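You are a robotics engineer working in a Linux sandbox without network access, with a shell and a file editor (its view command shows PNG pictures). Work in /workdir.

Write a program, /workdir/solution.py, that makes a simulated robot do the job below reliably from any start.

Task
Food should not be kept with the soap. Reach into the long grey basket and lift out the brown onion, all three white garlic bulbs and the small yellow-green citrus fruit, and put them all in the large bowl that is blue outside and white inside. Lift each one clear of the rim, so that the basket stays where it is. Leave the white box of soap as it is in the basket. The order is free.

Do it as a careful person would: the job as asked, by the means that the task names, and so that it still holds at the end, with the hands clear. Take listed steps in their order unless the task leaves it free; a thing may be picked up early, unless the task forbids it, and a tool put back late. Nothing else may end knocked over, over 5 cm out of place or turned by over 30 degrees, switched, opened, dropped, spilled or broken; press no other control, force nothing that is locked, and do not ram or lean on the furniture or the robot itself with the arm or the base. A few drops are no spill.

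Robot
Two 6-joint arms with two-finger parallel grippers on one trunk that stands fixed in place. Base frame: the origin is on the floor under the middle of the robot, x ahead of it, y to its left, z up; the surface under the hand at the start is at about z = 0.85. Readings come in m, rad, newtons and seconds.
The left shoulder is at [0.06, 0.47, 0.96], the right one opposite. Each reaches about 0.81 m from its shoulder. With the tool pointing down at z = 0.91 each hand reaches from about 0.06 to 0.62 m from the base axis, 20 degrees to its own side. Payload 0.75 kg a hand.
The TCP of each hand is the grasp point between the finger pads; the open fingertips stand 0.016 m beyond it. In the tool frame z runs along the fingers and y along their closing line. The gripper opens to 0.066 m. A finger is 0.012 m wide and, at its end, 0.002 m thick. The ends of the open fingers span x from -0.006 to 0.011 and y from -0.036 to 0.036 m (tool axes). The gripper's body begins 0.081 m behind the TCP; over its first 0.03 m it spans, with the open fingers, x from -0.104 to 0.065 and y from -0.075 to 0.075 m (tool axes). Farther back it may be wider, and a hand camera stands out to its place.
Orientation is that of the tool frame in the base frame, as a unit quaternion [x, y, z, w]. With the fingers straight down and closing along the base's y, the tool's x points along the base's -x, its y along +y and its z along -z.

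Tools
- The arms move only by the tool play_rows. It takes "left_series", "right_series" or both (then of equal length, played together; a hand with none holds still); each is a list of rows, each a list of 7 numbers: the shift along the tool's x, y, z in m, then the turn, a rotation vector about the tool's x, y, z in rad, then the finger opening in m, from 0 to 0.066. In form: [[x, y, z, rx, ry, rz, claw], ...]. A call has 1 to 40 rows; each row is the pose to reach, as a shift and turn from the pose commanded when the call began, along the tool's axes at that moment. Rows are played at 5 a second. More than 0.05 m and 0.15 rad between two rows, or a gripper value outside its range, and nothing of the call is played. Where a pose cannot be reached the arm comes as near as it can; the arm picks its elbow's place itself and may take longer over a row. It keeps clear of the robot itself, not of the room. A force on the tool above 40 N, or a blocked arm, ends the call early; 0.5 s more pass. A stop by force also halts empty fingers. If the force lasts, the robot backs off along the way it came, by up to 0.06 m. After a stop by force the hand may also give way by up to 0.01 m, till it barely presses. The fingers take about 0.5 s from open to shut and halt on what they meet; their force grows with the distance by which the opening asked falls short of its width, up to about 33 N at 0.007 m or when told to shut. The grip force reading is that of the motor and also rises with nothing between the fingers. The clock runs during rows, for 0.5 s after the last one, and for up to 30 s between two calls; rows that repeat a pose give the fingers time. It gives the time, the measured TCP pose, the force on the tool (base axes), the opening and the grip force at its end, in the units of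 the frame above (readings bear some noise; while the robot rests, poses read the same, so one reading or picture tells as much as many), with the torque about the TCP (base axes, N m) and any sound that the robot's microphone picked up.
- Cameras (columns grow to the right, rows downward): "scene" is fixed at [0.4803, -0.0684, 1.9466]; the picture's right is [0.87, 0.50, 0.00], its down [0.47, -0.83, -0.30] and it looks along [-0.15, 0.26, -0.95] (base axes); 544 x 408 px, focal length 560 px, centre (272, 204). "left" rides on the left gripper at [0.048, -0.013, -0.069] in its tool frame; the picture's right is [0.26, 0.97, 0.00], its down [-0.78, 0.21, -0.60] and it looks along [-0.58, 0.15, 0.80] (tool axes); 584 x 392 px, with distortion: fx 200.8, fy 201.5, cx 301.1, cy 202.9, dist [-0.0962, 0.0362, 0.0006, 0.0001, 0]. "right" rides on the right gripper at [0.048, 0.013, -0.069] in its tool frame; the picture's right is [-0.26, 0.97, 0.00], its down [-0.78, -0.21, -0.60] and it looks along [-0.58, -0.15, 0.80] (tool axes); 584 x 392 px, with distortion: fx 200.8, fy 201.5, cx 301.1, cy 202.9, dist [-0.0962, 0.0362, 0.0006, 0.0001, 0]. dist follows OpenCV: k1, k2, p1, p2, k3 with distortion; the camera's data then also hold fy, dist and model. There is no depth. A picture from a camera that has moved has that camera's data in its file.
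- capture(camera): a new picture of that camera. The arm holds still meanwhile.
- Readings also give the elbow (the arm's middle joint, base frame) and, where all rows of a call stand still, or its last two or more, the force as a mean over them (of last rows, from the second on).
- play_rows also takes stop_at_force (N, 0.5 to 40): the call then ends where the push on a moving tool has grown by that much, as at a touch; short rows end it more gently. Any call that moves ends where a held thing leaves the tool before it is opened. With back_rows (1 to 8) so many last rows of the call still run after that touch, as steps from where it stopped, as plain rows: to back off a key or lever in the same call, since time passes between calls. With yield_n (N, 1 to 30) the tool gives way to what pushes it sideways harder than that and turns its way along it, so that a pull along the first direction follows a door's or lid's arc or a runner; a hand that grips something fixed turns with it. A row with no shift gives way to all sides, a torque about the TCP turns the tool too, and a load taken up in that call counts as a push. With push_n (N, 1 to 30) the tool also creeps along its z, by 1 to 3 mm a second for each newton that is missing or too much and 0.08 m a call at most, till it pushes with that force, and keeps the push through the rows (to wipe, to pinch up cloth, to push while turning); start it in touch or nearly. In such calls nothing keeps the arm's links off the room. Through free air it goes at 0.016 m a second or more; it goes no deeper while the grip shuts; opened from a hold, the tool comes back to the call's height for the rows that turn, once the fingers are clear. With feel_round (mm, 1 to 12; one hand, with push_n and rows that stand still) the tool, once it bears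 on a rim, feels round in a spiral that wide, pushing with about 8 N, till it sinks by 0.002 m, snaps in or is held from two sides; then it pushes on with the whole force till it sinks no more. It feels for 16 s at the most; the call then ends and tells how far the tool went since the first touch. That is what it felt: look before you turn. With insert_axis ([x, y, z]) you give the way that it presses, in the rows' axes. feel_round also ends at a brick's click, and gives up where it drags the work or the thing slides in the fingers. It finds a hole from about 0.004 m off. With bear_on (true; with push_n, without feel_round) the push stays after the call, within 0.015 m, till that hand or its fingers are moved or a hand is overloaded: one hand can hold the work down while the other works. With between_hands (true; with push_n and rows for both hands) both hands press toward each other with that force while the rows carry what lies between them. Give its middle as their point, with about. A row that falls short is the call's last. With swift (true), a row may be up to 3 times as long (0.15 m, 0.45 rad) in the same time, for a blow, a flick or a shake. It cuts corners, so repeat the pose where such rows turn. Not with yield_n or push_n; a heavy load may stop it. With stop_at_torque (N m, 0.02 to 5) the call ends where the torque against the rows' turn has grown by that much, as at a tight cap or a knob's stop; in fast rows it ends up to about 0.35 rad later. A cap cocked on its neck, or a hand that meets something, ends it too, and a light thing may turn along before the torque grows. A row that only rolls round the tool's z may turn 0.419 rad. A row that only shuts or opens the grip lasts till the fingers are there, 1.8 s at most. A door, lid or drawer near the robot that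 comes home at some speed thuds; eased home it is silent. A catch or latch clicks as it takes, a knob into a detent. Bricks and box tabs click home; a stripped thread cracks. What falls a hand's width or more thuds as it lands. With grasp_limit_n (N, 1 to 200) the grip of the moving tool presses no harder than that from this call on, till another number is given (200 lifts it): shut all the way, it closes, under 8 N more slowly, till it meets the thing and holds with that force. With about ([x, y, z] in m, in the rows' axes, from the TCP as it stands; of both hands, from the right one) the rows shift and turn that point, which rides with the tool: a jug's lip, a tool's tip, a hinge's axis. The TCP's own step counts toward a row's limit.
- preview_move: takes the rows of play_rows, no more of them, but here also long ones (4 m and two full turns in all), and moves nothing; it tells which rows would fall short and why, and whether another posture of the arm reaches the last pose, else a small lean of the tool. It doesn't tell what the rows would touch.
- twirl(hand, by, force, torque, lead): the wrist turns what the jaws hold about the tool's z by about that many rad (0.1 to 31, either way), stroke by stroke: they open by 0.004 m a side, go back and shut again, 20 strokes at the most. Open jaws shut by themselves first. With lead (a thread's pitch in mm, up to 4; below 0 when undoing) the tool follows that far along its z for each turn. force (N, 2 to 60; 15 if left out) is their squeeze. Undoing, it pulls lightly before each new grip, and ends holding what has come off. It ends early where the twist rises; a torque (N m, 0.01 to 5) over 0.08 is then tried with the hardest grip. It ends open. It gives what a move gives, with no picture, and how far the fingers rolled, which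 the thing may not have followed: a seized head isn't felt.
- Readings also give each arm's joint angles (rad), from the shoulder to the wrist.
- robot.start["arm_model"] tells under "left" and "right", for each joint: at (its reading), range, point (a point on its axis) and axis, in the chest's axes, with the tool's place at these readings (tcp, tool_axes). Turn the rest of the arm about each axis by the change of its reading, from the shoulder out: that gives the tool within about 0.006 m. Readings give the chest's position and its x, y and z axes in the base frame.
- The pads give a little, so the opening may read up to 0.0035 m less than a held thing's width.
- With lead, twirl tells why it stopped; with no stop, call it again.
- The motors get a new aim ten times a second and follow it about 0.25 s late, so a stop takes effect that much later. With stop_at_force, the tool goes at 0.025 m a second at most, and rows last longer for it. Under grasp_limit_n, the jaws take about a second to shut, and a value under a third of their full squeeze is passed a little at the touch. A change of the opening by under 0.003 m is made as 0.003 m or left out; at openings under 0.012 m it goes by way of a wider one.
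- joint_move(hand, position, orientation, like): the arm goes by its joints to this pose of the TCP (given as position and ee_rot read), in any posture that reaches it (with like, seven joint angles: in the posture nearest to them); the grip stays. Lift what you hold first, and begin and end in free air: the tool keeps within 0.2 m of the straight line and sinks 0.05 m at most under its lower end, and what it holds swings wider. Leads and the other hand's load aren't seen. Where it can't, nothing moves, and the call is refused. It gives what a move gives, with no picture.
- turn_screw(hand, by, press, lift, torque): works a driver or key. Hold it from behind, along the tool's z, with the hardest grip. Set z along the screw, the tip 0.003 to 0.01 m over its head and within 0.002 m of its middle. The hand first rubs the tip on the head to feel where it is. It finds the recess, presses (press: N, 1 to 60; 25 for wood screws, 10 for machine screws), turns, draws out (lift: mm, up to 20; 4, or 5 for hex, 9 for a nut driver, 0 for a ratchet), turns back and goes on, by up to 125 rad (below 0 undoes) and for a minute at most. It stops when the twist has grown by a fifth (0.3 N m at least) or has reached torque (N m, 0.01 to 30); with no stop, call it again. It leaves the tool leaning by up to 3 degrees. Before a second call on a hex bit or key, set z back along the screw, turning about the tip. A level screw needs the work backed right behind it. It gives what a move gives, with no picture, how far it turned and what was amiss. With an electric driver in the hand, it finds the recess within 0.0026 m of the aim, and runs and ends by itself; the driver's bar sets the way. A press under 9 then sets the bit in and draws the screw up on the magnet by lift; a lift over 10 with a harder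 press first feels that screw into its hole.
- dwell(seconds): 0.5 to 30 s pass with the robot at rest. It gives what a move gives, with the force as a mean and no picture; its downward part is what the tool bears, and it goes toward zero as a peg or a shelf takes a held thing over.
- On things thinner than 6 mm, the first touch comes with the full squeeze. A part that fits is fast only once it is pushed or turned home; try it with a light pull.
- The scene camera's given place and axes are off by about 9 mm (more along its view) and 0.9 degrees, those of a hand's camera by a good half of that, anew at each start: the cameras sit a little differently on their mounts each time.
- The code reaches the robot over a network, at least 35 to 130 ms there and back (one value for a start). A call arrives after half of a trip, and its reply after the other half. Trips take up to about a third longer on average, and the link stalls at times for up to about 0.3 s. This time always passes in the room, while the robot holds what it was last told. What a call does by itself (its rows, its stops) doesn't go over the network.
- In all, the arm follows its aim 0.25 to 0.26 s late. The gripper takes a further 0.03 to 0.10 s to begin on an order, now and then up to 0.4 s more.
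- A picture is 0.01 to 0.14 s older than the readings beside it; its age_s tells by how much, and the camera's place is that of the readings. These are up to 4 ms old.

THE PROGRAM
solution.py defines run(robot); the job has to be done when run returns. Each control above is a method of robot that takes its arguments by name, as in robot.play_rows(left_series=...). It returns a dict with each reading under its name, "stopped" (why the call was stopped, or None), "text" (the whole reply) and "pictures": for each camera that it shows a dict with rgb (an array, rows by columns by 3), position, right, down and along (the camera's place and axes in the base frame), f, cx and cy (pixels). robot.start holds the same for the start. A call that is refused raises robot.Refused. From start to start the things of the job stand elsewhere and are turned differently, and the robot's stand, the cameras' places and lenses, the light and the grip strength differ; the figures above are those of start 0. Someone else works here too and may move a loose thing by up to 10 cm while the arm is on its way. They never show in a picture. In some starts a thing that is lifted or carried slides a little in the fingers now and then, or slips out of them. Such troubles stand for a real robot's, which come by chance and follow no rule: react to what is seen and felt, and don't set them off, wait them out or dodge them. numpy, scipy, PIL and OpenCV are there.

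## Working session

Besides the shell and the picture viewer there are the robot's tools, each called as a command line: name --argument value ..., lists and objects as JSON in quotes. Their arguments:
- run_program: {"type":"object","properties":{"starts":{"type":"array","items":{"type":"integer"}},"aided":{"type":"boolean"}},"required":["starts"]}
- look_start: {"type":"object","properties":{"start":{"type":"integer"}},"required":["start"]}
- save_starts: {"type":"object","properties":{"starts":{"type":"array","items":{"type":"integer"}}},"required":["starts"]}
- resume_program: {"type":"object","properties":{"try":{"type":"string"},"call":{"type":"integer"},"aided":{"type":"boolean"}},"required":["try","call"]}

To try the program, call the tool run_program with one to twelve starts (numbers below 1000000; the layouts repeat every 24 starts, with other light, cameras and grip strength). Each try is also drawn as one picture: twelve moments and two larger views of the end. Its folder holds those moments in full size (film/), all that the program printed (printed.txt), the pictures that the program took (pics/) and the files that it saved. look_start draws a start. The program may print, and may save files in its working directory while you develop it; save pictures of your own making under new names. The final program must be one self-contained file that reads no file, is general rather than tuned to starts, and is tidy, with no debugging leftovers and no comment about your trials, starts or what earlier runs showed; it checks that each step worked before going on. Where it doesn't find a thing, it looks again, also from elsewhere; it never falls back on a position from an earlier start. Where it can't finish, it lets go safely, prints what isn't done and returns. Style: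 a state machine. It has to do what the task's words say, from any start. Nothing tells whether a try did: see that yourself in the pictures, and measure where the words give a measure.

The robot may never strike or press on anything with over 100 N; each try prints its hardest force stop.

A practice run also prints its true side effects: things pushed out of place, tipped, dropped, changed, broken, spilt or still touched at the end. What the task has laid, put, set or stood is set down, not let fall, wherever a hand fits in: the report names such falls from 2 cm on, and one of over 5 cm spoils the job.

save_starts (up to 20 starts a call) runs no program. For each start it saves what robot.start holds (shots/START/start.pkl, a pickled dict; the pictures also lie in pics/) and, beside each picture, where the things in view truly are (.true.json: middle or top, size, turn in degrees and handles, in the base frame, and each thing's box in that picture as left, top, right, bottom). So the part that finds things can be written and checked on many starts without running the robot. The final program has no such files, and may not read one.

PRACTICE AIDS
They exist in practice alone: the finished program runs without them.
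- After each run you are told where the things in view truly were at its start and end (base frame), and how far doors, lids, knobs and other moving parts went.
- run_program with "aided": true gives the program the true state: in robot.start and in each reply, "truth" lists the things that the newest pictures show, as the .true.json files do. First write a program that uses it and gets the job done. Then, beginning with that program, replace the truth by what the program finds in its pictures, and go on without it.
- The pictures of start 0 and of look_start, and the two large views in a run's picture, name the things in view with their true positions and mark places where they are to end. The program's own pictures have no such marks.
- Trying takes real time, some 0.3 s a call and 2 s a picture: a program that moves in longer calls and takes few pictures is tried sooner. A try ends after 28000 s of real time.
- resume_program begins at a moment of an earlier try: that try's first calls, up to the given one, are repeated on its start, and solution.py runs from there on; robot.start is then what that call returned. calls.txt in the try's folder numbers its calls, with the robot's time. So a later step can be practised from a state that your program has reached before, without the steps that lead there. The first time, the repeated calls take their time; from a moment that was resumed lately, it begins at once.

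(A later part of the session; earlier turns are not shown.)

```bash
cd /workdir && ls && wc -l src/*.py && python3 dev/brief.py 016 | head -120
```

```text
build.sh
dev
pics
runs
shots
solution.py
src
src_old
start0
view
   39 src/a_head.py
  160 src/b_view.py
  295 src/c_things.py
  303 src/d_arm.py
  102 src/e_plan.py
  290 src/f_job.py
 1189 total
016_start100 
  Lc cal.98 a.94/20 a.78/11 m-2,1,-3 m-1,1,2 m-2,0,-0 w27 a.83/10 c8 f2 t42 at-1,-0,0,27 
  Lg a.85/9 m-2,1,-0 m1,0,-0 m1,-0,0 w39 a.80/8 c6 f2 t42 at-1,-0,-2,39 
  Lg a.80/7 m0,-0,0 m1,-0,2 m-0,-1,2 w41 a.83/8 c4 f6 t39 at0,0,1,41 
  Lg a.93/10 m0,3,-10 m0,0,-1 m1,0,2 w40 a.91/10 c6 f19 t60 at-1,-1,-2,40 
  Lo a.90/7 m-2,-1,3 m1,-0,2 w56 REFUSED a.96/6 c7 f20 t37 at0,0,-2,56 FINISH
016_start101 
  Lc cal.96 a.97/9 a.83/2 m-1,-0,1 m-0,0,1 m-0,1,0 w28 a.87/1 c4 f2 t48 at0,1,-1,28 
  Lg a.86/1 m0,0,-0 m0,-0,-1 m1,1,0 w40 a.82/1 c6 f13 t48 at-3,-1,-11,40 
  Lg a.77/2 m2,1,0 m1,-1,1 m-0,1,1 w40 a.82/1 c4 f15 t42 at-2,-0,-9,40 
  Lg a.89/3 m-0,-1,1 m1,-0,1 m-0,1,-0 w41 a.86/3 c6 f24 t61 at0,-0,-2,40 
  Lo a.99/1 m-0,0,4 m-0,-0,2 w56 a.78/1 c6 f26 t58 at2,1,0,55 FINISH
016_start102 
  Lc cal.85 a.75/11 a.80/7 m1,1,7 m-0,-2,-2 m1,0,2 w28 a.86/5 c4 f15 t55 at-3,1,-12,28 
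  Lg a.82/6 m-1,3,1 m0,2,-1 m2,2,0 w40 a.84/6 c4 f21 t58 at1,1,3,40 
  Lg a.88/4 m0,2,-0 m-1,2,1 m-0,0,2 w41 a.88/5 c4 f24 t53 at-0,1,-8,40 
  Lg a.86/4 m1,-1,-7 m1,0,-3 m-1,0,2 w41 a.88/4 c10 f34 t61 at0,-0,6,41 
  Lo a.89/4 m0,-1,0 m-1,0,4 w56 a.85/4 c4 f25 t55 at-0,0,-2,56 FINISH
016_start103 
  Lc cal.88 a.98/7 a.81/2 m0,0,-0 m-2,-1,1 m-1,-1,1 w27 a.88/4 c5 f6 t48 at-0,0,-2,27 
  Lg a.86/4 m1,-0,-0 m-0,-0,0 m1,-0,1 w39 a.88/3 c4 f9 t44 at-2,0,-8,39 
  Lg a.70/2 m0,2,2 m-0,2,2 m-1,2,1 w40 a.91/1 c5 f24 t62 at1,0,-0,40 
  Lg a.78/4 m0,-3,-13 m2,0,-0 m-1,-0,-1 w41 a.93/4 c5 f22 t45 at-2,-1,2,41 
  Lo a.87/6 m2,1,-1 m-1,-2,5 w56 REFUSED a.83/5 c3 f27 t66 at0,1,-5,56 FINISH
016_start104 
  Lc cal.87 a.00/15 a.77/8 m1,2,9 m1,0,-2 m-2,-1,0 w27 a.99/10 c8 f2 t25 at1,2,-1,27 
  Lg a.83/8 m-2,-0,-2 m-1,-1,0 m2,0,0 w39 a.96/7 c9 f2 t25 at-1,-1,0,38 
  Lg a.77/4 m2,-0,0 m0,-1,1 m0,0,2 w40 a.99/4 c9 f2 t20 at0,-0,-0,40 
  Lg a.91/3 m-0,2,-1 m2,-1,3 m-1,0,-0 w41 a.99/2 c12 f13 t43 at-0,-0,1,41 
  Lo a.90/5 m-1,1,1 m-3,-0,4 w55 REFUSED a.00/6 c9 f2 t10 at1,1,3,55 FINISH
016_start18 
  Rc cal.86 a.99/6 a.83/4 m0,-0,-0 m1,-1,3 m-0,-2,2 w27 a.96/6 c4 f2 t50 at1,-0,-3,27 
  Lg cal.83 a.98/7 a.74/8 m-1,2,5 m-0,1,-1 m-0,1,2 w38 a.85/7 c4 f10 t53 at1,0,4,38 INSIST 
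  Rg a.79/4 m1,0,-2 m-1,1,-3 m-3,-1,1 w40 a.93/4 c4 f15 t55 at0,0,-1,34 
  Rg a.92/6 m-3,1,-0 m-3,-0,-5 m0,0,2 w40 a.91/4 c4 f8 t51 at-1,-2,-2,39 
  Ro a.92/9 m-2,1,-1 m-0,0,0 w54 a.92/8 c4 f24 t49 at-2,-3,-12,54 FINISH
```

```bash
cd /workdir && cat src/a_head.py src/b_view.py
```

```text
"""Moves the onion, the three garlic bulbs and the citrus fruit from the basket to the bowl.

The scene camera gives the layout.  The hand's camera then ties the hand to the rim of the
basket or of the bowl and guides the fingers.  Lengths are in metres, angles in radians.
"""
import copy
from collections import Counter, namedtuple

import cv2
import numpy as np
from scipy import ndimage
from scipy.spatial.transform import Rotation

COUNTER_Z = 0.85
COUNTER_MIDDLE, COUNTER_HALF = (0.58, 0.08), (0.38, 0.5)
RADIUS = {"citrus": 0.0145, "onion": 0.028, "garlic": 0.0195}
WANTED = {"citrus": 1, "onion": 1, "garlic": 3}
SPOKES = 48

UP = np.array([0.0, 0.0, 1.0])
BALL = np.array([np.divide(p, np.linalg.norm(p)) for p in np.array(list(np.ndindex(4, 4, 4))) - 1.5])


def turn(vector):
    return Rotation.from_rotvec(vector).as_matrix()


def turn_z(angle):
    return turn(np.multiply.outer(angle, UP))


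def rotvec(matrix):
    return Rotation.from_matrix(matrix).as_rotvec()


def unit(vectors):
    return vectors / (np.linalg.norm(vectors, axis=-1, keepdims=True) + 1e-12)


# ---------------------------------------------------------------- pictures

class View:
    """A picture with its camera; in `evidence`, each kind of food is brighter than its ground."""

    def __init__(self, picture):
        self.position = np.array(picture["position"], float)
        axes = np.column_stack([picture["right"], picture["down"], picture["along"]])
        self.axes = Rotation.from_matrix(axes).as_matrix()
        self.focal = np.array([picture["f"], picture.get("fy", picture["f"])])
        self.centre = np.array([picture["cx"], picture["cy"]]) - 0.5
        self.dist = np.array(picture.get("dist", np.zeros(5)), float)
        rgb = cv2.GaussianBlur(np.asarray(picture["rgb"], np.float32), (0, 0), 0.6)
        self.grey = rgb.mean(axis=2)
        self.light = np.log(self.grey + 20)
        self.hidden = np.zeros(self.grey.shape, np.float32)
        logs = np.log(rgb + 8)
        red, yellow = logs[..., 0] - logs[..., 1], logs[..., 1] - logs[..., 2]
        neutral = (self.grey > 50) & (self.grey < 240) & (np.hypot(red, yellow) < 0.3)
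        neutral = neutral if neutral.any() else ~neutral
        red, yellow = red - np.median(red[neutral]), yellow - np.median(yellow[neutral])
        self.warm = cv2.GaussianBlur(red + yellow, (0, 0), 0.8) * ramp(self.grey, 12, 30)
        citrus = ramp(yellow, 0.3, 0.8) * ramp(red, -0.2, -0.05) * ramp(yellow - 3 * red, 0.0, 0.3)
        self.evidence = {"citrus": citrus,
                         "onion": ramp(red + yellow, 0.14, 0.36) * ramp(red, 0.02, 0.08) * (1 - citrus),
                         "garlic": self.light + 7 * np.clip(self.warm, -0.03, 0.2)}

    def placed(self, position, axes):
        other = copy.copy(self)
        other.position, other.axes = position, axes
        return other

    def project(self, points):
        """Pixels of points; those outside the lens's field land far off the picture."""
        local = (points - self.position) @ self.axes
        depth = np.maximum(local[..., 2], 1e-4)
        x, y = local[..., 0] / depth, local[..., 1] / depth
        r2 = np.minimum(x * x + y * y, 5.0)
        k1, k2, p1, p2, k3 = self.dist
        gain = 1 + r2 * (k1 + r2 * (k2 + r2 * k3))
        bent = np.stack([x * gain + 2 * p1 * x * y + p2 * (r2 + 2 * x * x),
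                         y * gain + 2 * p2 * x * y + p1 * (r2 + 2 * y * y)], axis=-1)
        return np.clip(bent * self.focal + self.centre, -5000, 5000)

    def read(self, image, pixels):
        """Values of an image at pixels; NaN where these are off the picture or hidden."""
        masked = np.where(self.hidden > 0, np.nan, image).astype(np.float32)
        where = [pixels[..., 1].ravel(), pixels[..., 0].ravel()]
        values = ndimage.map_coordinates(masked, where, order=1, cval=np.nan, prefilter=False)
        return values.reshape(pixels.shape[:-1])

    def hiding(self, *solids, margin=2):
        """The same view without the pixels that the given convex sets of points cover."""
        other = copy.copy(self)
        mask = np.zeros(self.grey.shape, np.uint8)
        for points in solids:
            ahead = points[(points - self.position) @ self.axes[:, 2] > 0.004]
            if len(ahead) > 2:
                hull = cv2.convexHull(np.round(self.project(ahead)).astype(np.int32))
                cv2.fillConvexPoly(mask, hull, 1)
        mask = cv2.dilate(mask, np.ones((2 * margin + 1,) * 2, np.uint8))
        other.hidden = np.maximum(self.hidden, mask)
        return other


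def ramp(values, low, high):
    return np.clip((values - low) / (high - low), 0.0, 1.0)


def ground_grid(middle, half, step, z):
    """Points of a level square grid, indexed by x and y."""
    xs, ys = (np.arange(m - h, m + h + step / 2, step) for m, h in zip(middle[:2], half))
    x, y = np.meshgrid(xs, ys, indexing="ij")
    return np.stack([x, y, np.full_like(x, z)], axis=-1)


def rounded_box(half_x, half_y, corner, spacing):
    """Points round a level rectangle with round corners, and their outward normals."""
    points, normals = [], []
    for quarter in range(4):
        a, b = (half_x, half_y) if quarter % 2 == 0 else (half_y, half_x)
        side = np.arange(corner - b + spacing / 2, b - corner, spacing)
        arc = np.arange(spacing / 2, corner * np.pi / 2, spacing) / max(corner, 1e-9)
        out = np.column_stack([np.cos(arc), np.sin(arc), 0 * arc])
        spin = turn_z(quarter * np.pi / 2).T
        points += [np.column_stack([0 * side + a, side, 0 * side]) @ spin,
                   ([a - corner, b - corner, 0] + corner * out) @ spin]
        normals += [np.tile(spin[0], (len(side), 1)), out @ spin]
    return np.concatenate(points), np.concatenate(normals)


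def ball_spokes(view, centres, count):
    """Unit vectors across the line of sight, all round each centre."""
    sight = unit(centres - view.position)
    first = unit(np.cross(sight, view.axes[:, 1]))
    second = np.cross(sight, first)
    angles = np.linspace(0, 2 * np.pi, count, endpoint=False)[:, None]
    return first[..., None, :] * np.cos(angles) + second[..., None, :] * np.sin(angles)


Outline = namedtuple("Outline", "points normals image line contrast")
Fit = namedtuple("Fit", "values support seen")


def find_edges(view, outline, reach):
    """Pixels of the edges (or light lines) nearest an outline, with normals and weights."""
    pixels = view.project(outline.points)
    tangents = np.cross(outline.normals, UP) if outline.line is not None else None
    stride = view.project(outline.points + 0.001 * outline.normals) - pixels
    normals = unit(stride)
    if tangents is not None:
        along = unit(view.project(outline.points + 0.001 * tangents) - pixels)
        normals = unit(stride - along * np.sum(stride * along, axis=1, keepdims=True))
    offsets = np.arange(-reach, reach + 0.25, 0.5)
    probes = pixels[:, None] + offsets[:, None] * normals[:, None]
    gap = np.full(len(pixels), 1.5)
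    if outline.line:
        gap = np.clip(np.sum(stride * normals, axis=1) * outline.line * 1000, 2.0, 14.0)
    aside = (gap[:, None] * normals)[:, None]
    inner, outer = (view.read(outline.image, probes + s * aside) for s in (-1, 1))
    if outline.line:
        middle = sum(view.read(outline.image, probes + s * aside) for s in (-0.3, 0, 0.3)) / 3
        response = np.minimum(middle - 0.5 * (inner + outer), 2.5 * (middle - np.fmax(inner, outer)))
    else:
        response = inner - outer
    seen = np.isfinite(response[:, len(offsets) // 2])
    response = np.nan_to_num(response, nan=-1.0)
    best = np.argmax(response * (1 - 0.4 * (offsets / reach) ** 2), axis=1)
    rows = np.arange(len(pixels))
    weights = ramp(response[rows, best] / outline.contrast, 0.4, 1.0) * seen
    return probes[rows, best], normals, weights, seen


def fit_outlines(model, start, spread, reaches, prior=None, noise=4.0):
    """Fits values so that model(values), a view and its outlines, lies on the picture's edges."""
    values, spread = np.array(start, float), np.array(spread, float)
    prior = values.copy() if prior is None else prior

    def pixels_at(trial):
        view, outlines = model(trial)
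        return view.project(np.concatenate([o.points for o in outlines]))

    for reach in reaches:
        view, outlines = model(values)
        found = [find_edges(view, outline, reach) for outline in outlines]
        edges, normals, weights, seen = (np.concatenate(part) for part in zip(*found))
        pixels = pixels_at(values)
        slopes = np.column_stack([np.sum((pixels_at(values + step) - pixels) * normals, axis=1)
                                  for step in np.diag(spread * 0.01)]) * 100
        misses = np.sum((edges - pixels) * normals, axis=1)
        change = np.zeros(len(values))
        for width in np.geomspace(reach, max(0.25 * reach, 0.8), 5):
            trust = weights / (1 + ((misses - slopes @ change) / width) ** 2) ** 2 / noise ** 2
            change = np.linalg.solve(slopes.T @ (slopes * trust[:, None]) + np.eye(len(values)),
                                     slopes.T @ (misses * trust) + (prior - values) / spread)
        values += change * spread
    agree = weights * (np.abs(misses - slopes @ change) < 0.5 * reach)
    return Fit(values, agree.sum() / max(seen.sum(), 1), seen.mean())
```

```bash
cd /workdir && cat src/c_things.py
```

```text
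# ---------------------------------------------------------------- the things

def corner_distance(first, second):
    """Signed distance to the region in which both signed distances are negative."""
    return np.hypot(np.maximum(first, 0), np.maximum(second, 0)) + np.minimum(np.maximum(first, second), 0)


class Flat:
    """A thing whose level top outline is known; its pose is x, y and yaw."""

    def __init__(self, pose):
        self.pose = np.array(pose, float)
        self.centre = np.array([pose[0], pose[1], self.TOP])
        self.axes = turn_z(pose[2])

    def local(self, points):
        return (points - self.centre) @ self.axes

    def outline(self, view, size=1.0):
        points, normals = self.SHAPE
        return Outline(self.centre + size * points @ self.axes.T, normals @ self.axes.T,
                       view.light, self.LINE, self.CONTRAST)

    @classmethod
    def fitted(cls, view, pose, reaches=(5, 4, 3, 2, 2)):
        fit = fit_outlines(lambda v: (view, [cls(v[:3]).outline(view, v[3])]), (*pose, 1.0),
                           (0.02, 0.02, 0.2, 0.02), reaches, noise=2.0)
        return cls(fit.values[:3]), fit

    @classmethod
    def find(cls, view, middle=COUNTER_MIDDLE, half=COUNTER_HALF):
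        """Tries the outline at every place and turn, then fits the best; None if none fits."""
        step = 0.002
        grid = ground_grid(middle, half, step, cls.TOP)
        maps = cls.edge_maps(view.read(view.light, view.project(grid)))
        trials = []
        for yaw in cls.YAWS:
            points, normals = (part @ turn_z(yaw).T for part in cls.SHAPE)
            size = int(np.abs(points).max() / step) + 2
            cells = np.round(points[:, :2] / step).astype(int) + size
            score = 0
            for image, weights in zip(maps, cls.edge_weights(normals)):
                kernel = np.zeros((2 * size + 1,) * 2, np.float32)
                np.add.at(kernel, tuple(cells.T), weights)
                score = score + cv2.filter2D(image, -1, kernel, borderType=cv2.BORDER_CONSTANT)
            for _ in range(3):
                row, column = np.unravel_index(np.argmax(score), score.shape)
                trials.append((score[row, column], *grid[row, column, :2], yaw))
                score[max(row - 3, 0):row + 4, max(column - 3, 0):column + 4] = -np.inf
        fits = [cls.fitted(view, trial[1:]) for trial in sorted(trials, reverse=True)[:5]]
        found, fit = max(fits, key=lambda pair: pair[1].support * pair[1].seen)
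        return found if fit.support > cls.SUPPORT and fit.support * fit.seen > 0.3 else None

    @staticmethod
    def edge_maps(plan):
        slopes = np.nan_to_num(np.gradient(cv2.GaussianBlur(plan, (0, 0), 1.0)))
        return list((slopes / (np.hypot(*slopes) + 0.05)).astype(np.float32))

    @staticmethod
    def edge_weights(normals):
        return [-normals[:, 0], -normals[:, 1]]


class Soap(Flat):
    TOP, HEIGHT, HALF = 0.915, 0.061, (0.044, 0.017)
    SHAPE, YAWS = rounded_box(*HALF, 0.0, 0.003), np.radians(np.arange(0, 180, 6))
    LINE, CONTRAST, SUPPORT = 0.0, 0.12, 0.6

    def corners(self):
        signs = np.array([(x, y, z) for x in (-1, 1) for y in (-1, 1) for z in (-1, 0)])
        return self.centre + signs * [*self.HALF, self.HEIGHT] @ self.axes.T

    def distance(self, points):
        local = self.local(points)
        beside = corner_distance(np.abs(local[..., 0]) - self.HALF[0], np.abs(local[..., 1]) - self.HALF[1])
        return corner_distance(beside, local[..., 2])


class Vessel(Flat):
    """An open container; wall() is the signed distance out from its inner wall."""

    def holds(self, point):
        return self.wall(np.array([point[0], point[1], self.TOP])) < -0.008

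    def distance(self, points, from_inside=False):
        wall = self.wall(points)
        return corner_distance(-wall if from_inside else wall - 0.008, points[..., 2] - self.TOP)


class Bowl(Vessel):
    TOP, FLOOR, RIM = 0.949, 0.858, 0.1245
    SHAPE, YAWS = rounded_box(RIM, RIM, RIM, 0.005), (0.0,)
    LINE, CONTRAST, SUPPORT = 0.0, 0.3, 0.45
    FLAT, CURVE, CURVE_Z = 0.012, 0.1075, 0.962

    def beyond_flat(self, points):
        return np.maximum(np.linalg.norm(points[..., :2] - self.centre[:2], axis=-1) - self.FLAT, 0)

    def wall(self, points):
        return np.hypot(self.beyond_flat(points), np.maximum(self.CURVE_Z - points[..., 2], 0)) - self.CURVE

    def resting(self, points, radius):
        """Centres of balls that touch the bowl's inside over these places."""
        drop = np.sqrt(np.maximum((self.CURVE - radius) ** 2 - self.beyond_flat(points) ** 2, 0))
        heights = np.maximum(self.CURVE_Z - drop, self.FLOOR + radius)
        return np.concatenate([points[..., :2], heights[..., None]], axis=-1)


class Basket(Vessel):
    TOP, FLOOR = 0.919, 0.854
    SHAPE, YAWS = rounded_box(0.161, 0.072, 0.022, 0.005), np.radians(np.arange(0, 180, 2))
    LINE, CONTRAST, SUPPORT = 0.006, 0.15, 0.6
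    INSIDE, CORNER, FLARE = (0.157, 0.067), 0.018, 0.2

    def wall(self, points):
        local = self.local(points)
        along, across = (np.abs(local[..., i]) - self.INSIDE[i] + self.CORNER for i in (0, 1))
        return corner_distance(along, across) - self.CORNER - self.FLARE * np.minimum(local[..., 2], 0)

    @staticmethod
    def edge_maps(plan):
        disc = cv2.getStructuringElement(cv2.MORPH_ELLIPSE, (7, 7))
        lines = cv2.morphologyEx(np.nan_to_num(plan, nan=9.0), cv2.MORPH_TOPHAT, disc)
        lines = np.where(np.isnan(plan), 0, ramp(lines, 0.08, 0.3)).astype(np.float32)
        return [cv2.GaussianBlur(lines, (0, 0), 1.0) - cv2.GaussianBlur(lines, (0, 0), 5.0)]

    @staticmethod
    def edge_weights(normals):
        return [np.ones(len(normals))]


class Food:
    """A piece of food, taken as a ball."""

    def __init__(self, kind, centre, radius=None):
        self.kind, self.centre, self.radius = kind, np.array(centre, float), radius or RADIUS[kind]

    def distance(self, points):
        """Distance from the ball and from the space under it."""
        offsets = points - self.centre
        return np.hypot(np.hypot(offsets[..., 0], offsets[..., 1]), np.maximum(offsets[..., 2], 0)) - self.radius

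    def outline(self, view, shown=slice(None)):
        spokes = ball_spokes(view, self.centre, SPOKES)[shown]
        cone = self.radius / np.sqrt(1 - min(self.radius / np.linalg.norm(self.centre - view.position), 0.9) ** 2)
        return Outline(self.centre + cone * spokes, spokes, view.evidence[self.kind], None, 0.3)

    def fit(self, view, doubt, height_doubt, shown=np.ones(SPOKES, bool)):
        """Fits centre and radius to the shown part of the outline."""
        start = np.r_[self.centre, self.radius]
        if shown.sum() < 8:
            return Fit(start, 0.0, 0.0)
        size = view.focal[0] * self.radius / np.linalg.norm(self.centre - view.position)
        fit = fit_outlines(lambda v: (view, [Food(self.kind, v[:3], v[3]).outline(view, shown)]), start,
                           (doubt, doubt, height_doubt, 0.04 * self.radius),
                           [max(2.0, share * size) for share in (0.4, 0.3, 0.2, 0.2)])
        return fit._replace(seen=fit.seen * shown.mean())


class Layout:
    """Where the basket, the bowl, the soap and the food are."""

    def __init__(self, basket=None, bowl=None, soap=None, food=()):
        self.basket, self.bowl, self.soap, self.food = basket, bowl, soap, list(food)

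    def flats(self):
        return [flat for flat in (self.basket, self.bowl, self.soap) if flat]

    def complete(self):
        return len(self.flats()) == 3

    def vessel_at(self, point):
        return next((vessel for vessel in (self.basket, self.bowl) if vessel.holds(point)), None)

    def floor_at(self, point):
        vessel = self.vessel_at(point)
        return vessel.FLOOR if vessel else COUNTER_Z

    def missing(self):
        return Counter(WANTED) - Counter(food.kind for food in self.food)

    def outside_bowl(self):
        return [food for food in self.food if not self.bowl.holds(food.centre)]

    def clearance(self, points, target):
        """Distance of points from all that stands round the target, the floor aside."""
        home = self.vessel_at(target.centre)
        distances = [vessel.distance(points, vessel is home) for vessel in (self.basket, self.bowl)]
        distances += [thing.distance(points) for thing in [self.soap, *self.food]
                      if thing is not target and np.linalg.norm(thing.centre - target.centre) < 0.2]
        return np.min(distances, axis=0)

    def visible(self, eyes, points, target):
        """Whether each eye sees its points past all that stands round the target, with room to spare."""
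        ranges = np.geomspace(0.005, 0.08, 12)
        rays = points[..., None, :] + ranges[:, None] * unit(eyes[..., None, :] - points)[..., None, :]
        return np.all(self.clearance(rays, target) > np.minimum(0.25 * ranges - 0.002, 0.004), axis=-1)

    def shown(self, view, food):
        """Which points of the food's outline the view shows."""
        return self.visible(view.position, food.outline(view).points, food)

    def landmarks(self, view, point):
        """A function that gives, for views near this one, the outlines of the things round a point."""
        near = [(food, self.shown(view, food)) for food in self.outside_bowl() if food.distance(point) < 0.12]
        flats = [flat for flat in self.flats() if flat.distance(point) < 0.12]
        return lambda placed: ([flat.outline(placed) for flat in flats]
                               + [food.outline(placed, shown) for food, shown in near if shown.any()])


# ---------------------------------------------------------------- finding the food

def rings(view, image, kind, centres, shares):
    """Values of an image on circles round each centre, at these shares of the food's radius."""
    spokes = ball_spokes(view, centres, 20) * RADIUS[kind]
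    return [view.read(image, view.project(centres[..., None, :] + share * spokes)) for share in shares]


def mean_round(values):
    return np.nansum(values, axis=-1) / np.maximum(np.isfinite(values).sum(axis=-1), 13)


def ball_scores(view, kind, centres):
    """How well a ball of this kind of food at each centre matches the picture, up to 1."""
    core, inner, outer = rings(view, view.evidence[kind], kind, centres, (0.3, 0.72, 1.3))
    return mean_round(np.clip(np.minimum(inner, core + 0.3) - outer, -1, 1))


def shadow_scores(view, kind, centres):
    """The same for white food on a white ground, which shows only by its shaded edge."""
    core, *edge, outer = rings(view, 2 * view.warm - view.light, kind, centres, (0.45, 0.8, 0.95, 1.1, 1.45))
    return mean_round(ramp(np.max(edge, axis=0) - 0.5 * (core + np.fmin(outer, core)), 0.03, 0.12))


def pick_out(layout, kind, centres, scores, least):
    """Adds the best matches, as far as such food is missing and there is room for it."""
    while layout.missing()[kind]:
        for other in layout.food:
            scores = np.where(other.distance(centres) < 0.5 * RADIUS[kind], -1.0, scores)
        best = np.argmax(scores)
        if scores[best] < least:
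            return
        near = np.linalg.norm(centres - centres[best], axis=1) < 0.7 * RADIUS[kind]
        layout.food.append(Food(kind, centres[near & (scores > scores[best] - 0.03)].mean(axis=0)))
        debug('  ', kind, mm(layout.food[-1].centre), '%.2f' % scores[best])


def find_in_basket(layout, view):
    basket, known = layout.basket, len(layout.food)
    view = view.hiding(layout.soap.corners(), margin=1)
    places = ground_grid((0, 0), (0.145, 0.055), 0.003, 0).reshape(-1, 3) @ basket.axes.T + basket.centre
    for kind in layout.missing():
        places[:, 2] = basket.FLOOR + 0.9 * RADIUS[kind]
        pick_out(layout, kind, places, ball_scores(view, kind, places), 0.6)
    for food in layout.food[known:]:
        food.centre = food.fit(view, 0.01, 0.001).values[:3]


def find_in_bowl(layout, view):
    bowl = layout.bowl
    places = ground_grid(bowl.centre, (0.07, 0.07), 0.002, 0).reshape(-1, 3)
    places = places[np.linalg.norm(places[:, :2] - bowl.centre[:2], axis=1) < 0.07]
    for kind in layout.missing():
        centres = bowl.resting(places, RADIUS[kind])
        if kind == "garlic":
            view = view.hiding(*(food.outline(view).points for food in layout.food), margin=1)
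            pick_out(layout, kind, centres, shadow_scores(view, kind, centres), 0.8)
        else:
            pick_out(layout, kind, centres, ball_scores(view, kind, centres), 0.4)


def find_on_counter(layout, view, first_view):
    """Adds food that lies on the counter where the first view showed none."""
    places = ground_grid(COUNTER_MIDDLE, COUNTER_HALF, 0.005, 0).reshape(-1, 3)
    for kind in layout.missing():
        places[:, 2] = COUNTER_Z + 0.9 * RADIUS[kind]
        centres = places[(layout.basket.wall(places) > 0.015) & (layout.bowl.wall(places) > 0.015)]
        centres = centres[view.read(view.warm, view.project(centres)) > 0.03]
        if len(centres):
            scores = ball_scores(view, kind, centres) - np.maximum(ball_scores(first_view, kind, centres), 0)
            pick_out(layout, kind, centres, scores, 0.7)


def perceive(layout, view, first_view):
    """Adds to the layout what it lacks and the view shows."""
    layout.basket = layout.basket or Basket.find(view)
    layout.bowl = layout.bowl or Bowl.find(view)
    if layout.basket:
        layout.soap = layout.soap or Soap.find(view, layout.basket.centre, (0.17, 0.17))
    if layout.soap:
        find_in_basket(layout, view)
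    if layout.bowl:
        find_in_bowl(layout, view)
    if layout.complete():
        find_on_counter(layout, view, first_view)
```

```bash
cd /workdir && cat src/d_arm.py src/e_plan.py
```

```text
# ---------------------------------------------------------------- the arms

UPPER_ARM = np.array([0.05955, 0.0, 0.3])
FOREARM, HAND = 0.3, 0.1998
JOINT_LIMITS = np.array([(-1.9, 1.9), (-1.2, 1.2), (0.42, 2.7), (-1.3, 1.3), (0.25, 2.15), (-2.7, 2.7)])
LAG = np.array([(-0.004, -0.036, -0.016, -0.005, -0.007, -0.005), (0.003, -0.005, 0.002, 0.006, 0.005, 0.005)])
LAG_RANGE = np.array([0.004, 0.02, 0.012, 0.008, 0.008, 0.006])
STRETCHED = 0.85
OPEN = 0.066
FINGERTIP = 0.016


def turn_y(angle):
    return turn(np.multiply.outer(angle, [0.0, 1.0, 0.0]))


def eased(steps):
    """Shares of a way, from a gentle start to a gentle end, in a little more than so many steps."""
    shares = np.linspace(0, 1, int(steps) + 3)[1:, None]
    return shares - 0.35 * np.sin(2 * np.pi * shares) / (2 * np.pi)


def lean(heading, tilt, roll):
    """Tool axes with the fingers down, swung out towards heading by tilt and rolled."""
    return turn_z(heading) @ turn_y(-tilt) @ turn_z(roll) @ np.diag([-1.0, 1.0, -1.0])


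def finger_points(opening, side):
    """Points on one finger in the tool frame; it tapers towards its tip."""
    return np.array([(x, side * (opening / 2 + y), FINGERTIP - back)
                     for back in np.linspace(0, 0.064, 9)
                     for x in (-0.0047 - 0.35 * back, 0.0, 0.0047 + max(0.23 * back, 0.7 * back - 0.022))
                     for y in (0.09 * back, 0.0025 + min(0.41 * back, 0.024))])


def hand_points(opening, sign):
    """Points on the fingers, their rail, the camera, the bracket opposite it and the wrist."""
    rail = [(x * min(0.033, 0.039 - 0.26 * abs(y)), y, z) for x in (-1, 0, 1)
            for y in np.linspace(-0.075, 0.075, 11) for z in (-0.07, -0.095)]
    camera = [(x, -sign * y, z) for y in (0.005, 0.023)
              for x, z in ((0.043, -0.075), (0.055, -0.068), (0.065, -0.081), (0.053, -0.09))]
    bracket = [(x, y, z) for y in (-0.022, 0.0, 0.022)
               for x, z in ((-0.06, -0.1), (-0.1, -0.094), (-0.113, -0.117))]
    wrist = [(0.035 * np.cos(angle), 0.035 * np.sin(angle), z)
             for angle in np.arange(0, 6.2, np.pi / 4) for z in np.linspace(-0.115, -0.215, 6)]
    return np.concatenate([finger_points(opening, -1), finger_points(opening, 1), rail, camera, bracket, wrist])


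def finger_outline(view, opening):
    """The edges that the camera sees of both fingers; the view is in the tool frame."""
    points, normals = [], []
    for side in (-1, 1):
        inner, outer = (np.array([x, side * opening / 2, FINGERTIP]) for x in (-0.0047, 0.0047))
        edges = [(inner, outer - inner, np.linspace(0.2, 0.8, 6)),
                 (inner, 0.03 * np.array([-0.353, side * 0.095, -1]), np.linspace(0.05, 1, 14)),
                 (outer + [0, side * 0.0025, 0], 0.03 * np.array([0.21, side * 0.418, -1]),
                  np.linspace(0.08, 1, 14))]
        for first, span, shares in edges:
            line = first + shares[:, None] * span
            across = unit(np.cross(span, line - view.position))
            inwards = np.sum(across * ([0, side * (opening / 2 + 0.003), 0] - line), axis=1)
            points.append(line)
            normals.append(across * np.sign(inwards)[:, None])
    return Outline(np.concatenate(points), np.concatenate(normals), view.grey / 255, None, 0.3)


class Blocked(Exception):
    """A move ended early or could not be made."""


class Arm:
    """One arm with its hand camera.

    Its poses are given in the frame of the scene picture.  `error` holds the shift of that frame
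    and the errors of the joint readings, as the hand camera finds them; `lag` holds how far each
    joint trails its command when it turns down or up.
    """

    def __init__(self, robot, side):
        self.robot, self.side = robot, side
        self.sign = 1 if side == "left" else -1
        start = robot.start
        self.shoulder = np.add(start["chest position"], start["arm_model"][side]["point"][1])
        self.error = np.zeros(9)
        self.lag = LAG.copy()
        self.opening = OPEN
        self.senses = np.array([-self.sign, 1, 1, -self.sign, 1, -self.sign])
        self.note(start)
        self.command = self.joints
        camera = View(start["pictures"][side])
        axes = Rotation.from_quat(start[side + "_ee_rot"]).as_matrix()
        self.mount = (camera.position - start[side + "_position"]) @ axes, axes.T @ camera.axes
        self.calibrated = self.anchored = False

    def note(self, reply):
        self.joints = np.delete(reply[self.side + "_joint angles"], 2) * self.senses
        self.width = reply[self.side + "_grip_width"]

    def heading(self, point):
        return np.arctan2(point[1] - self.shoulder[1], point[0] - self.shoulder[0])

    def forward(self, joints):
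        upper = turn_z(joints[0]) @ turn_y(joints[1])
        fore = upper @ turn_y(joints[2])
        axes = fore @ turn_z(joints[3]) @ turn_y(joints[4]) @ turn_z(joints[5])
        return self.shoulder + upper @ UPPER_ARM + FOREARM * fore[:, 2] + HAND * axes[:, 2], axes

    def pose(self, error=None):
        """Position and axes of the tool."""
        error = self.error if error is None else error
        position, axes = self.forward(self.joints + error[3:])
        return position + error[:3], axes

    def solids(self):
        """Convex sets of points round the upper arm, the forearm and the hand."""
        position, axes = self.pose()
        elbow = self.shoulder + turn_z(self.joints[0]) @ turn_y(self.joints[1]) @ UPPER_ARM
        wrist = position - HAND * axes[:, 2]
        links = [np.r_[start + 0.06 * BALL, end + 0.06 * BALL] for start, end in ((self.shoulder, elbow), (elbow, wrist))]
        return [*links, position + hand_points(OPEN, self.sign) @ axes.T]

    def joints_for(self, position, axes):
        """Joint readings, elbow up, for one pose or for many; NaN where out of reach."""
        wrist = position - self.error[:3] - HAND * axes[..., 2] - self.shoulder
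        upper, crook = np.linalg.norm(UPPER_ARM), np.arctan2(UPPER_ARM[0], UPPER_ARM[2])
        cosine = (np.sum(wrist ** 2, axis=-1) - upper ** 2 - FOREARM ** 2) / (2 * upper * FOREARM)
        bend = np.arccos(np.where(np.abs(cosine) <= 1, cosine, np.nan))
        waist = np.arctan2(wrist[..., 1], wrist[..., 0])
        slope = (np.arctan2(np.hypot(wrist[..., 0], wrist[..., 1]), wrist[..., 2])
                 - np.arctan2(FOREARM * np.sin(bend), upper + FOREARM * np.cos(bend)))
        pitch = slope + bend
        fore = np.stack([np.cos(waist) * np.sin(pitch), np.sin(waist) * np.sin(pitch), np.cos(pitch)], -1)
        aside = np.stack([-np.sin(waist), np.cos(waist), 0 * waist], -1)
        local = np.stack([np.cross(aside, fore), aside, fore], axis=-2) @ axes
        return np.stack([waist, slope - crook, bend + crook,
                         np.arctan2(local[..., 1, 2], local[..., 0, 2]),
                         np.arccos(np.clip(local[..., 2, 2], -1, 1)),
                         np.arctan2(local[..., 2, 1], -local[..., 2, 0])], axis=-1) - self.error[3:]

    def reaches(self, position, axes, spare=0.0):
        joints = self.joints_for(position, axes)
        return np.all((joints > JOINT_LIMITS[:, 0] + spare) & (joints < JOINT_LIMITS[:, 1] - spare), axis=-1)

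    def reachable_axes(self, position, axes):
        """These axes, swung outwards as little as the arm needs to reach the position with ease."""
        aside = turn_z(self.heading(position))[:, 1]
        swung = turn(np.multiply.outer(-np.arange(0, 1.2, 0.04), aside)) @ axes
        usable = swung[self.reaches(position, swung, spare=0.04)]
        if not len(usable):
            raise Blocked("out of reach")
        return usable[np.argmax(self.joints_for(position, usable)[:, 2] > 0.6)]

    def raised(self, joints, height):
        """These joints with the shoulder turned so that the tool is at a height, the arm a little straighter."""
        reach = self.forward(joints + self.error[3:])[0] + self.error[:3] - self.shoulder
        angle = np.diff(np.arcsin(np.array([reach[2], height - self.shoulder[2]]) / np.linalg.norm(reach)))[0]
        return np.maximum(joints - angle * np.array([0, 0.87, 0.22, 0, 0.1, 0]), JOINT_LIMITS[:, 0])

    def commands(self, path):
        """Commands for a path of joint readings, each joint led by its lag, and its last sense of turning."""
        last, lead, sense, commands = self.joints, self.command - self.joints, np.zeros(6), []
        for joints in path:
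            turning = np.abs(joints - last) > 0.0015
            sense = np.where(turning, np.sign(joints - last), sense)
            lead = np.where(turning, np.where(sense > 0, self.lag[1], self.lag[0]), lead)
            last = np.where(turning, joints, last)
            commands.append(np.maximum(joints + lead, JOINT_LIMITS[:, 0] - 0.05))
        return commands, sense

    def learn_lag(self, start, sense):
        for row, way in enumerate((-1, 1)):
            shown = (sense == way) & (way * (self.joints - start) > 0.006)
            learnt = np.clip(self.command - self.joints, LAG[row] - LAG_RANGE, LAG[row] + LAG_RANGE)
            self.lag[row] = np.where(shown, learnt, self.lag[row])

    def conclude(self, reply, command):
        """Takes in the reply to a command; raises Blocked where the call ended early."""
        self.note(reply)
        trouble = reply["stopped"] or ("out of reach" if "out of reach" in reply["text"] else None)
        self.command = self.joints if trouble else command
        if trouble:
            raise Blocked(trouble)

    def play(self, commands, **options):
        origin, frame = self.forward(self.command)
        rows = [[*((position - origin) @ frame).tolist(), *rotvec(frame.T @ axes).tolist(), float(self.opening)]
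                for position, axes in map(self.forward, commands)]
        self.conclude(self.robot.play_rows(**{self.side + "_series": rows}, **options), commands[-1])

    def follow(self, path):
        """Takes the joints along a path of readings, in rows."""
        start, rows = self.joints, [self.command]
        commands, sense = self.commands(path)
        for command in commands:
            (old, frame), (new, axes) = self.forward(rows[-1]), self.forward(command)
            count = max(np.linalg.norm(new - old) / 0.045, np.linalg.norm(rotvec(frame.T @ axes)) / 0.13)
            rows += list(np.linspace(rows[-1], command, int(count) + 2)[1:])
        for first in range(1, len(rows), 30):
            self.play(rows[first:first + 30])
        self.learn_lag(start, sense)

    def ease(self, goal, pace=0.02):
        """Goes gently to these joint readings, evenly in the joints."""
        distance = np.linalg.norm(self.forward(goal)[0] - self.forward(self.joints)[0])
        self.follow(self.joints + eased(distance / pace) * (goal - self.joints))

    def swing(self, goal):
        """Goes briskly to these joint readings and lets the arm settle."""
        if np.isnan(goal).any():
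            raise Blocked("out of reach")
        start = self.joints
        (command,), sense = self.commands([goal])
        position, axes = self.forward(command)
        try:
            reply = self.robot.joint_move(hand=self.side, position=position.tolist(),
                                          orientation=Rotation.from_matrix(axes).as_quat().tolist(),
                                          like=np.insert(command * self.senses, 2, 0.0).tolist())
        except self.robot.Refused:
            debug('  refused', goal.round(2))
            self.insist(lambda: self.ease(goal))
            return
        self.conclude(reply, command)
        self.note(self.robot.dwell(seconds=0.5))
        self.learn_lag(start, sense)

    def insist(self, action):
        """Repeats an action that is stopped while the arm is stretched, where friction reads as force."""
        for _ in range(3):
            try:
                return action()
            except Blocked:
                debug('  insist')
                if self.joints[2] > STRETCHED:
                    raise
        return action()

    def travel(self, position, axes):
        """Goes to a position by the joints, with the axes as near to these as it can."""
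        self.swing(self.joints_for(position, self.reachable_axes(position, axes)))

    def move(self, position, axes, pace=0.02):
        """Goes a short way along a straight line."""
        origin, frame = self.pose()
        rotation = rotvec(frame.T @ axes)
        shares = eased(max(np.linalg.norm(position - origin) / pace, np.linalg.norm(rotation) / 0.08))
        path = self.joints_for(origin + shares * (position - origin), frame @ turn(shares * rotation))
        if np.isnan(path[-1]).any():
            raise Blocked("out of reach")
        self.follow(path[np.isfinite(path[:, 2])])

    def grip(self, opening, rows=3, **options):
        """Moves the fingers while the joints rest in the middle of their friction."""
        self.opening = opening
        self.play([self.joints + self.lag.mean(axis=0)] * rows, **options)

    def camera_at(self, position, axes):
        return position + axes @ self.mount[0], axes @ self.mount[1]

    def picture(self):
        return View(self.robot.capture(camera=self.side)["pictures"][self.side])

    def calibrate(self):
        """Finds how the camera sits on the hand, from the fingers before a white ground."""
        view = self.picture()

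        def model(values):
            placed = view.placed(self.mount[0] + values[:3], turn(values[3:]) @ self.mount[1])
            return placed, [finger_outline(placed, self.width)]

        fit = fit_outlines(model, np.zeros(6), [0.006] * 3 + [0.008] * 3, (30, 20, 10, 6, 4, 3, 3), noise=1.5)
        if fit.support > 0.6:
            placed, _ = model(fit.values)
            self.mount, self.calibrated = (placed.position, placed.axes), True
        debug('calibrate', mm(fit.values), '%.2f' % fit.support)

    def look(self, *solids):
        """A view from the hand, with the fingers and these solids of the tool frame masked."""
        fingers = [finger_points(self.width, side) for side in (-1, 1)]
        return self.sight(self.picture().placed(*self.mount).hiding(*fingers, *solids, margin=3))

    def sight(self, view, error=None):
        return view.placed(*self.camera_at(*self.pose(error)))

    def anchor(self, view, landmarks):
        """Corrects `error` so that the landmarks' outlines lie where the view shows them, if it does.

        At first, and after a failure, it also looks far from where the hand believes itself to be.
        """
        def model(error):
            placed = self.sight(view, error)
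            return placed, landmarks(placed)

        priors = [(self.error, 0.008, 0.012)] + ([] if self.anchored else [(np.zeros(9), 0.025, 0.035)])
        fits = [fit_outlines(model, prior + np.r_[shift, np.zeros(6)], [doubt, doubt, 0.004] + [joint_doubt] * 6,
                             (20, 12, 8, 6, 5, 5), prior=prior)
                for prior, doubt, joint_doubt in priors
                for shift in ground_grid((0, 0), (doubt, doubt), doubt, 0).reshape(-1, 3)]
        fit = max(fits, key=lambda f: f.support * f.seen)
        debug('  anchor %.2f %.2f' % (fit.support, fit.seen), mm(self.pose(fit.values)[0] - self.pose()[0]), np.degrees(rotvec(self.pose(fit.values)[1] @ self.pose()[1].T)).round(1))
        self.anchored = fit.support > 0.55 and fit.seen > 0.1
        if self.anchored:
            self.error = fit.values
        return self.anchored
# ---------------------------------------------------------------- planning

Grasp = namedtuple("Grasp", "axes short opening clearance score")
Release = namedtuple("Release", "centre position axes clearance fall score")


def tool_axes(heading, tilts, azimuths, rolls):
    """Tool axes for all these tilts, towards all these azimuths from the heading, and rolls."""
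    tilt, azimuth, roll = (part.ravel() for part in np.meshgrid(tilts, azimuths, rolls))
    return lean(heading + azimuth, tilt, roll - azimuth)


def place(points, positions, axes):
    """Points of the tool frame for each of many poses of the tool."""
    return positions[:, None] + points @ np.swapaxes(axes, 1, 2)


def strain(joints, axes):
    """What speaks against a posture, in the measure of clearance: tilt, a bent wrist, a stretched arm."""
    return (0.004 * np.arccos(-axes[:, 2, 2].clip(-1, 1)) + 0.0004 * np.abs(joints[:, 5])
            + 0.001 * np.abs(joints[:, 3]) + 0.004 * ramp(-joints[:, 2], -STRETCHED, -0.4))


def plan_grasp(arm, layout, food, keep=None):
    """The pose with the most room round the open fingers, near `keep` if given; None if none."""
    opening = min(OPEN, 2 * food.radius + 0.011)
    heading, rolls = arm.heading(food.centre), np.radians(np.arange(-150, 151, 10))
    axes = np.concatenate([tool_axes(heading, [0.0], [0.0], rolls)] + [
        tool_axes(heading, [tilt], np.linspace(0, 2 * np.pi, count, endpoint=False), rolls)
        for tilt, count in ((0.09, 8), (0.18, 12), (0.27, 16), (0.38, 16), (0.5, 16), (0.62, 16),
                            (0.76, 16), (0.95, 16))])
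    if keep is not None:
        axes = np.concatenate([keep[None], axes])
    tips = np.array([(x, y * opening / 2, FINGERTIP) for x in (-0.005, 0.005) for y in (-1, 1)])
    lowest = food.centre[2] + (axes[:, 2] @ tips.T).min(axis=1)
    short = np.maximum((layout.floor_at(food.centre) + 0.0035 - lowest) / -axes[:, 2, 2], 0)
    positions = food.centre - short[:, None] * axes[:, :, 2]
    usable = short < 0.0105
    for shift in (0 * UP, 0.04 * UP, -0.055 * axes[:, :, 2]):
        usable &= arm.reaches(positions + shift, axes, spare=0.06)
    if not usable.any():
        return None
    axes, short, positions = axes[usable], short[usable], positions[usable]
    points = hand_points(opening, arm.sign)
    clearance = layout.clearance(place(points, positions, axes), food).min(axis=1)
    cost = 0.3 * short + strain(arm.joints_for(positions, axes), axes)
    if keep is not None:
        cost += 0.003 * np.minimum(np.linalg.norm(rotvec(keep.T @ axes), axis=1), 1.0)

    def scores():
        return np.minimum(clearance, 0.007) + 0.1 * np.minimum(clearance, 0.02) - cost

    best = np.argsort(-scores())[:150]
    axes, short, positions, clearance, cost = (part[best] for part in (axes, short, positions, clearance, cost))
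    marks = food.centre + 0.8 * food.radius * np.array([(1, 0, 0), (-1, 0, 0), (0, 1, 0), (0, -1, 0), UP])
    for back in (0.0, 0.015, 0.03, 0.05, 0.08):
        behind = positions - back * axes[:, :, 2]
        clearance = np.minimum(clearance, layout.clearance(place(points, behind, axes), food).min(axis=1))
        cost += 0.0015 * (1 - layout.visible(arm.camera_at(behind, axes)[0], marks, food).mean(axis=1))
    best = np.argmax(scores())
    if clearance[best] < -0.005:
        return None
    return Grasp(axes[best], short[best], opening, clearance[best], scores()[best])


def plan_release(arm, layout, kind, in_hand):
    """A low, free place in the bowl that the hand can bring the food to; None if there is none."""
    bowl, radius = layout.bowl, RADIUS[kind]
    heading = arm.heading(bowl.centre)
    spots = ground_grid(bowl.centre, (0.063, 0.063), 0.007, 0).reshape(-1, 3)
    spots = bowl.resting(spots[np.linalg.norm(spots[:, :2] - bowl.centre[:2], axis=1) < 0.066], radius)
    for other in layout.food:
        apart = np.linalg.norm(spots[:, :2] - other.centre[:2], axis=1)
        touch = radius + other.radius + 0.002
        over = other.centre[2] + np.sqrt(np.maximum(touch ** 2 - apart ** 2, 0))
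        spots[:, 2] = np.where(apart < touch, np.maximum(spots[:, 2], over), spots[:, 2])
    spots = np.concatenate([spots + lift * UP for lift in (0.002, 0.006, 0.01, 0.015, 0.021, 0.028)])
    slopes = turn(np.cross(spots - bowl.centre, UP) / bowl.CURVE)
    leans = tool_axes(heading, [0.0, 0.2, 0.35, 0.5, 0.6, 0.7, 0.8, 0.9], [0.0], np.arange(-1.2, 1.3, 0.3))
    centres, axes = np.repeat(spots, len(leans), axis=0), (slopes[:, None] @ leans).reshape(-1, 3, 3)
    positions = centres - axes @ in_hand
    usable = arm.reaches(positions, axes, spare=0.03) & (np.abs(axes[:, 2, 1]) < 0.45)
    if not usable.any():
        return None
    centres, axes, positions = centres[usable], axes[usable], positions[usable]
    fall = centres[:, 2] - bowl.FLOOR - radius
    ahead = (centres - bowl.centre) @ turn_z(heading)[:, 0]
    score = 0.08 * ahead - 0.5 * fall - np.maximum(fall - 0.013, 0) - 0.5 * strain(arm.joints_for(positions, axes), axes)
    points = hand_points(min(OPEN, 2 * radius + 0.009), arm.sign)
    allowance = 0.004 * ramp(points[:, 2], -0.01, FINGERTIP)
    best = None
    for batch in np.array_split(np.argsort(-score), len(score) // 1500 + 1):
        if best is not None and best.score > score[batch[0]]:
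            break
        room = layout.clearance(place(points, positions[batch], axes[batch]), Food(kind, bowl.centre))
        clearance = (room + allowance).min(axis=1)
        total = score[batch] + 0.6 * np.minimum(clearance - 0.009, 0) + 4.0 * np.minimum(clearance - 0.004, 0)
        top = np.argmax(total)
        if best is None or total[top] > best.score:
            index = batch[top]
            best = Release(centres[index], positions[index], axes[index], clearance[top], fall[index], total[top])
    return best if best.fall < 0.045 and best.clearance > -0.003 else None
```

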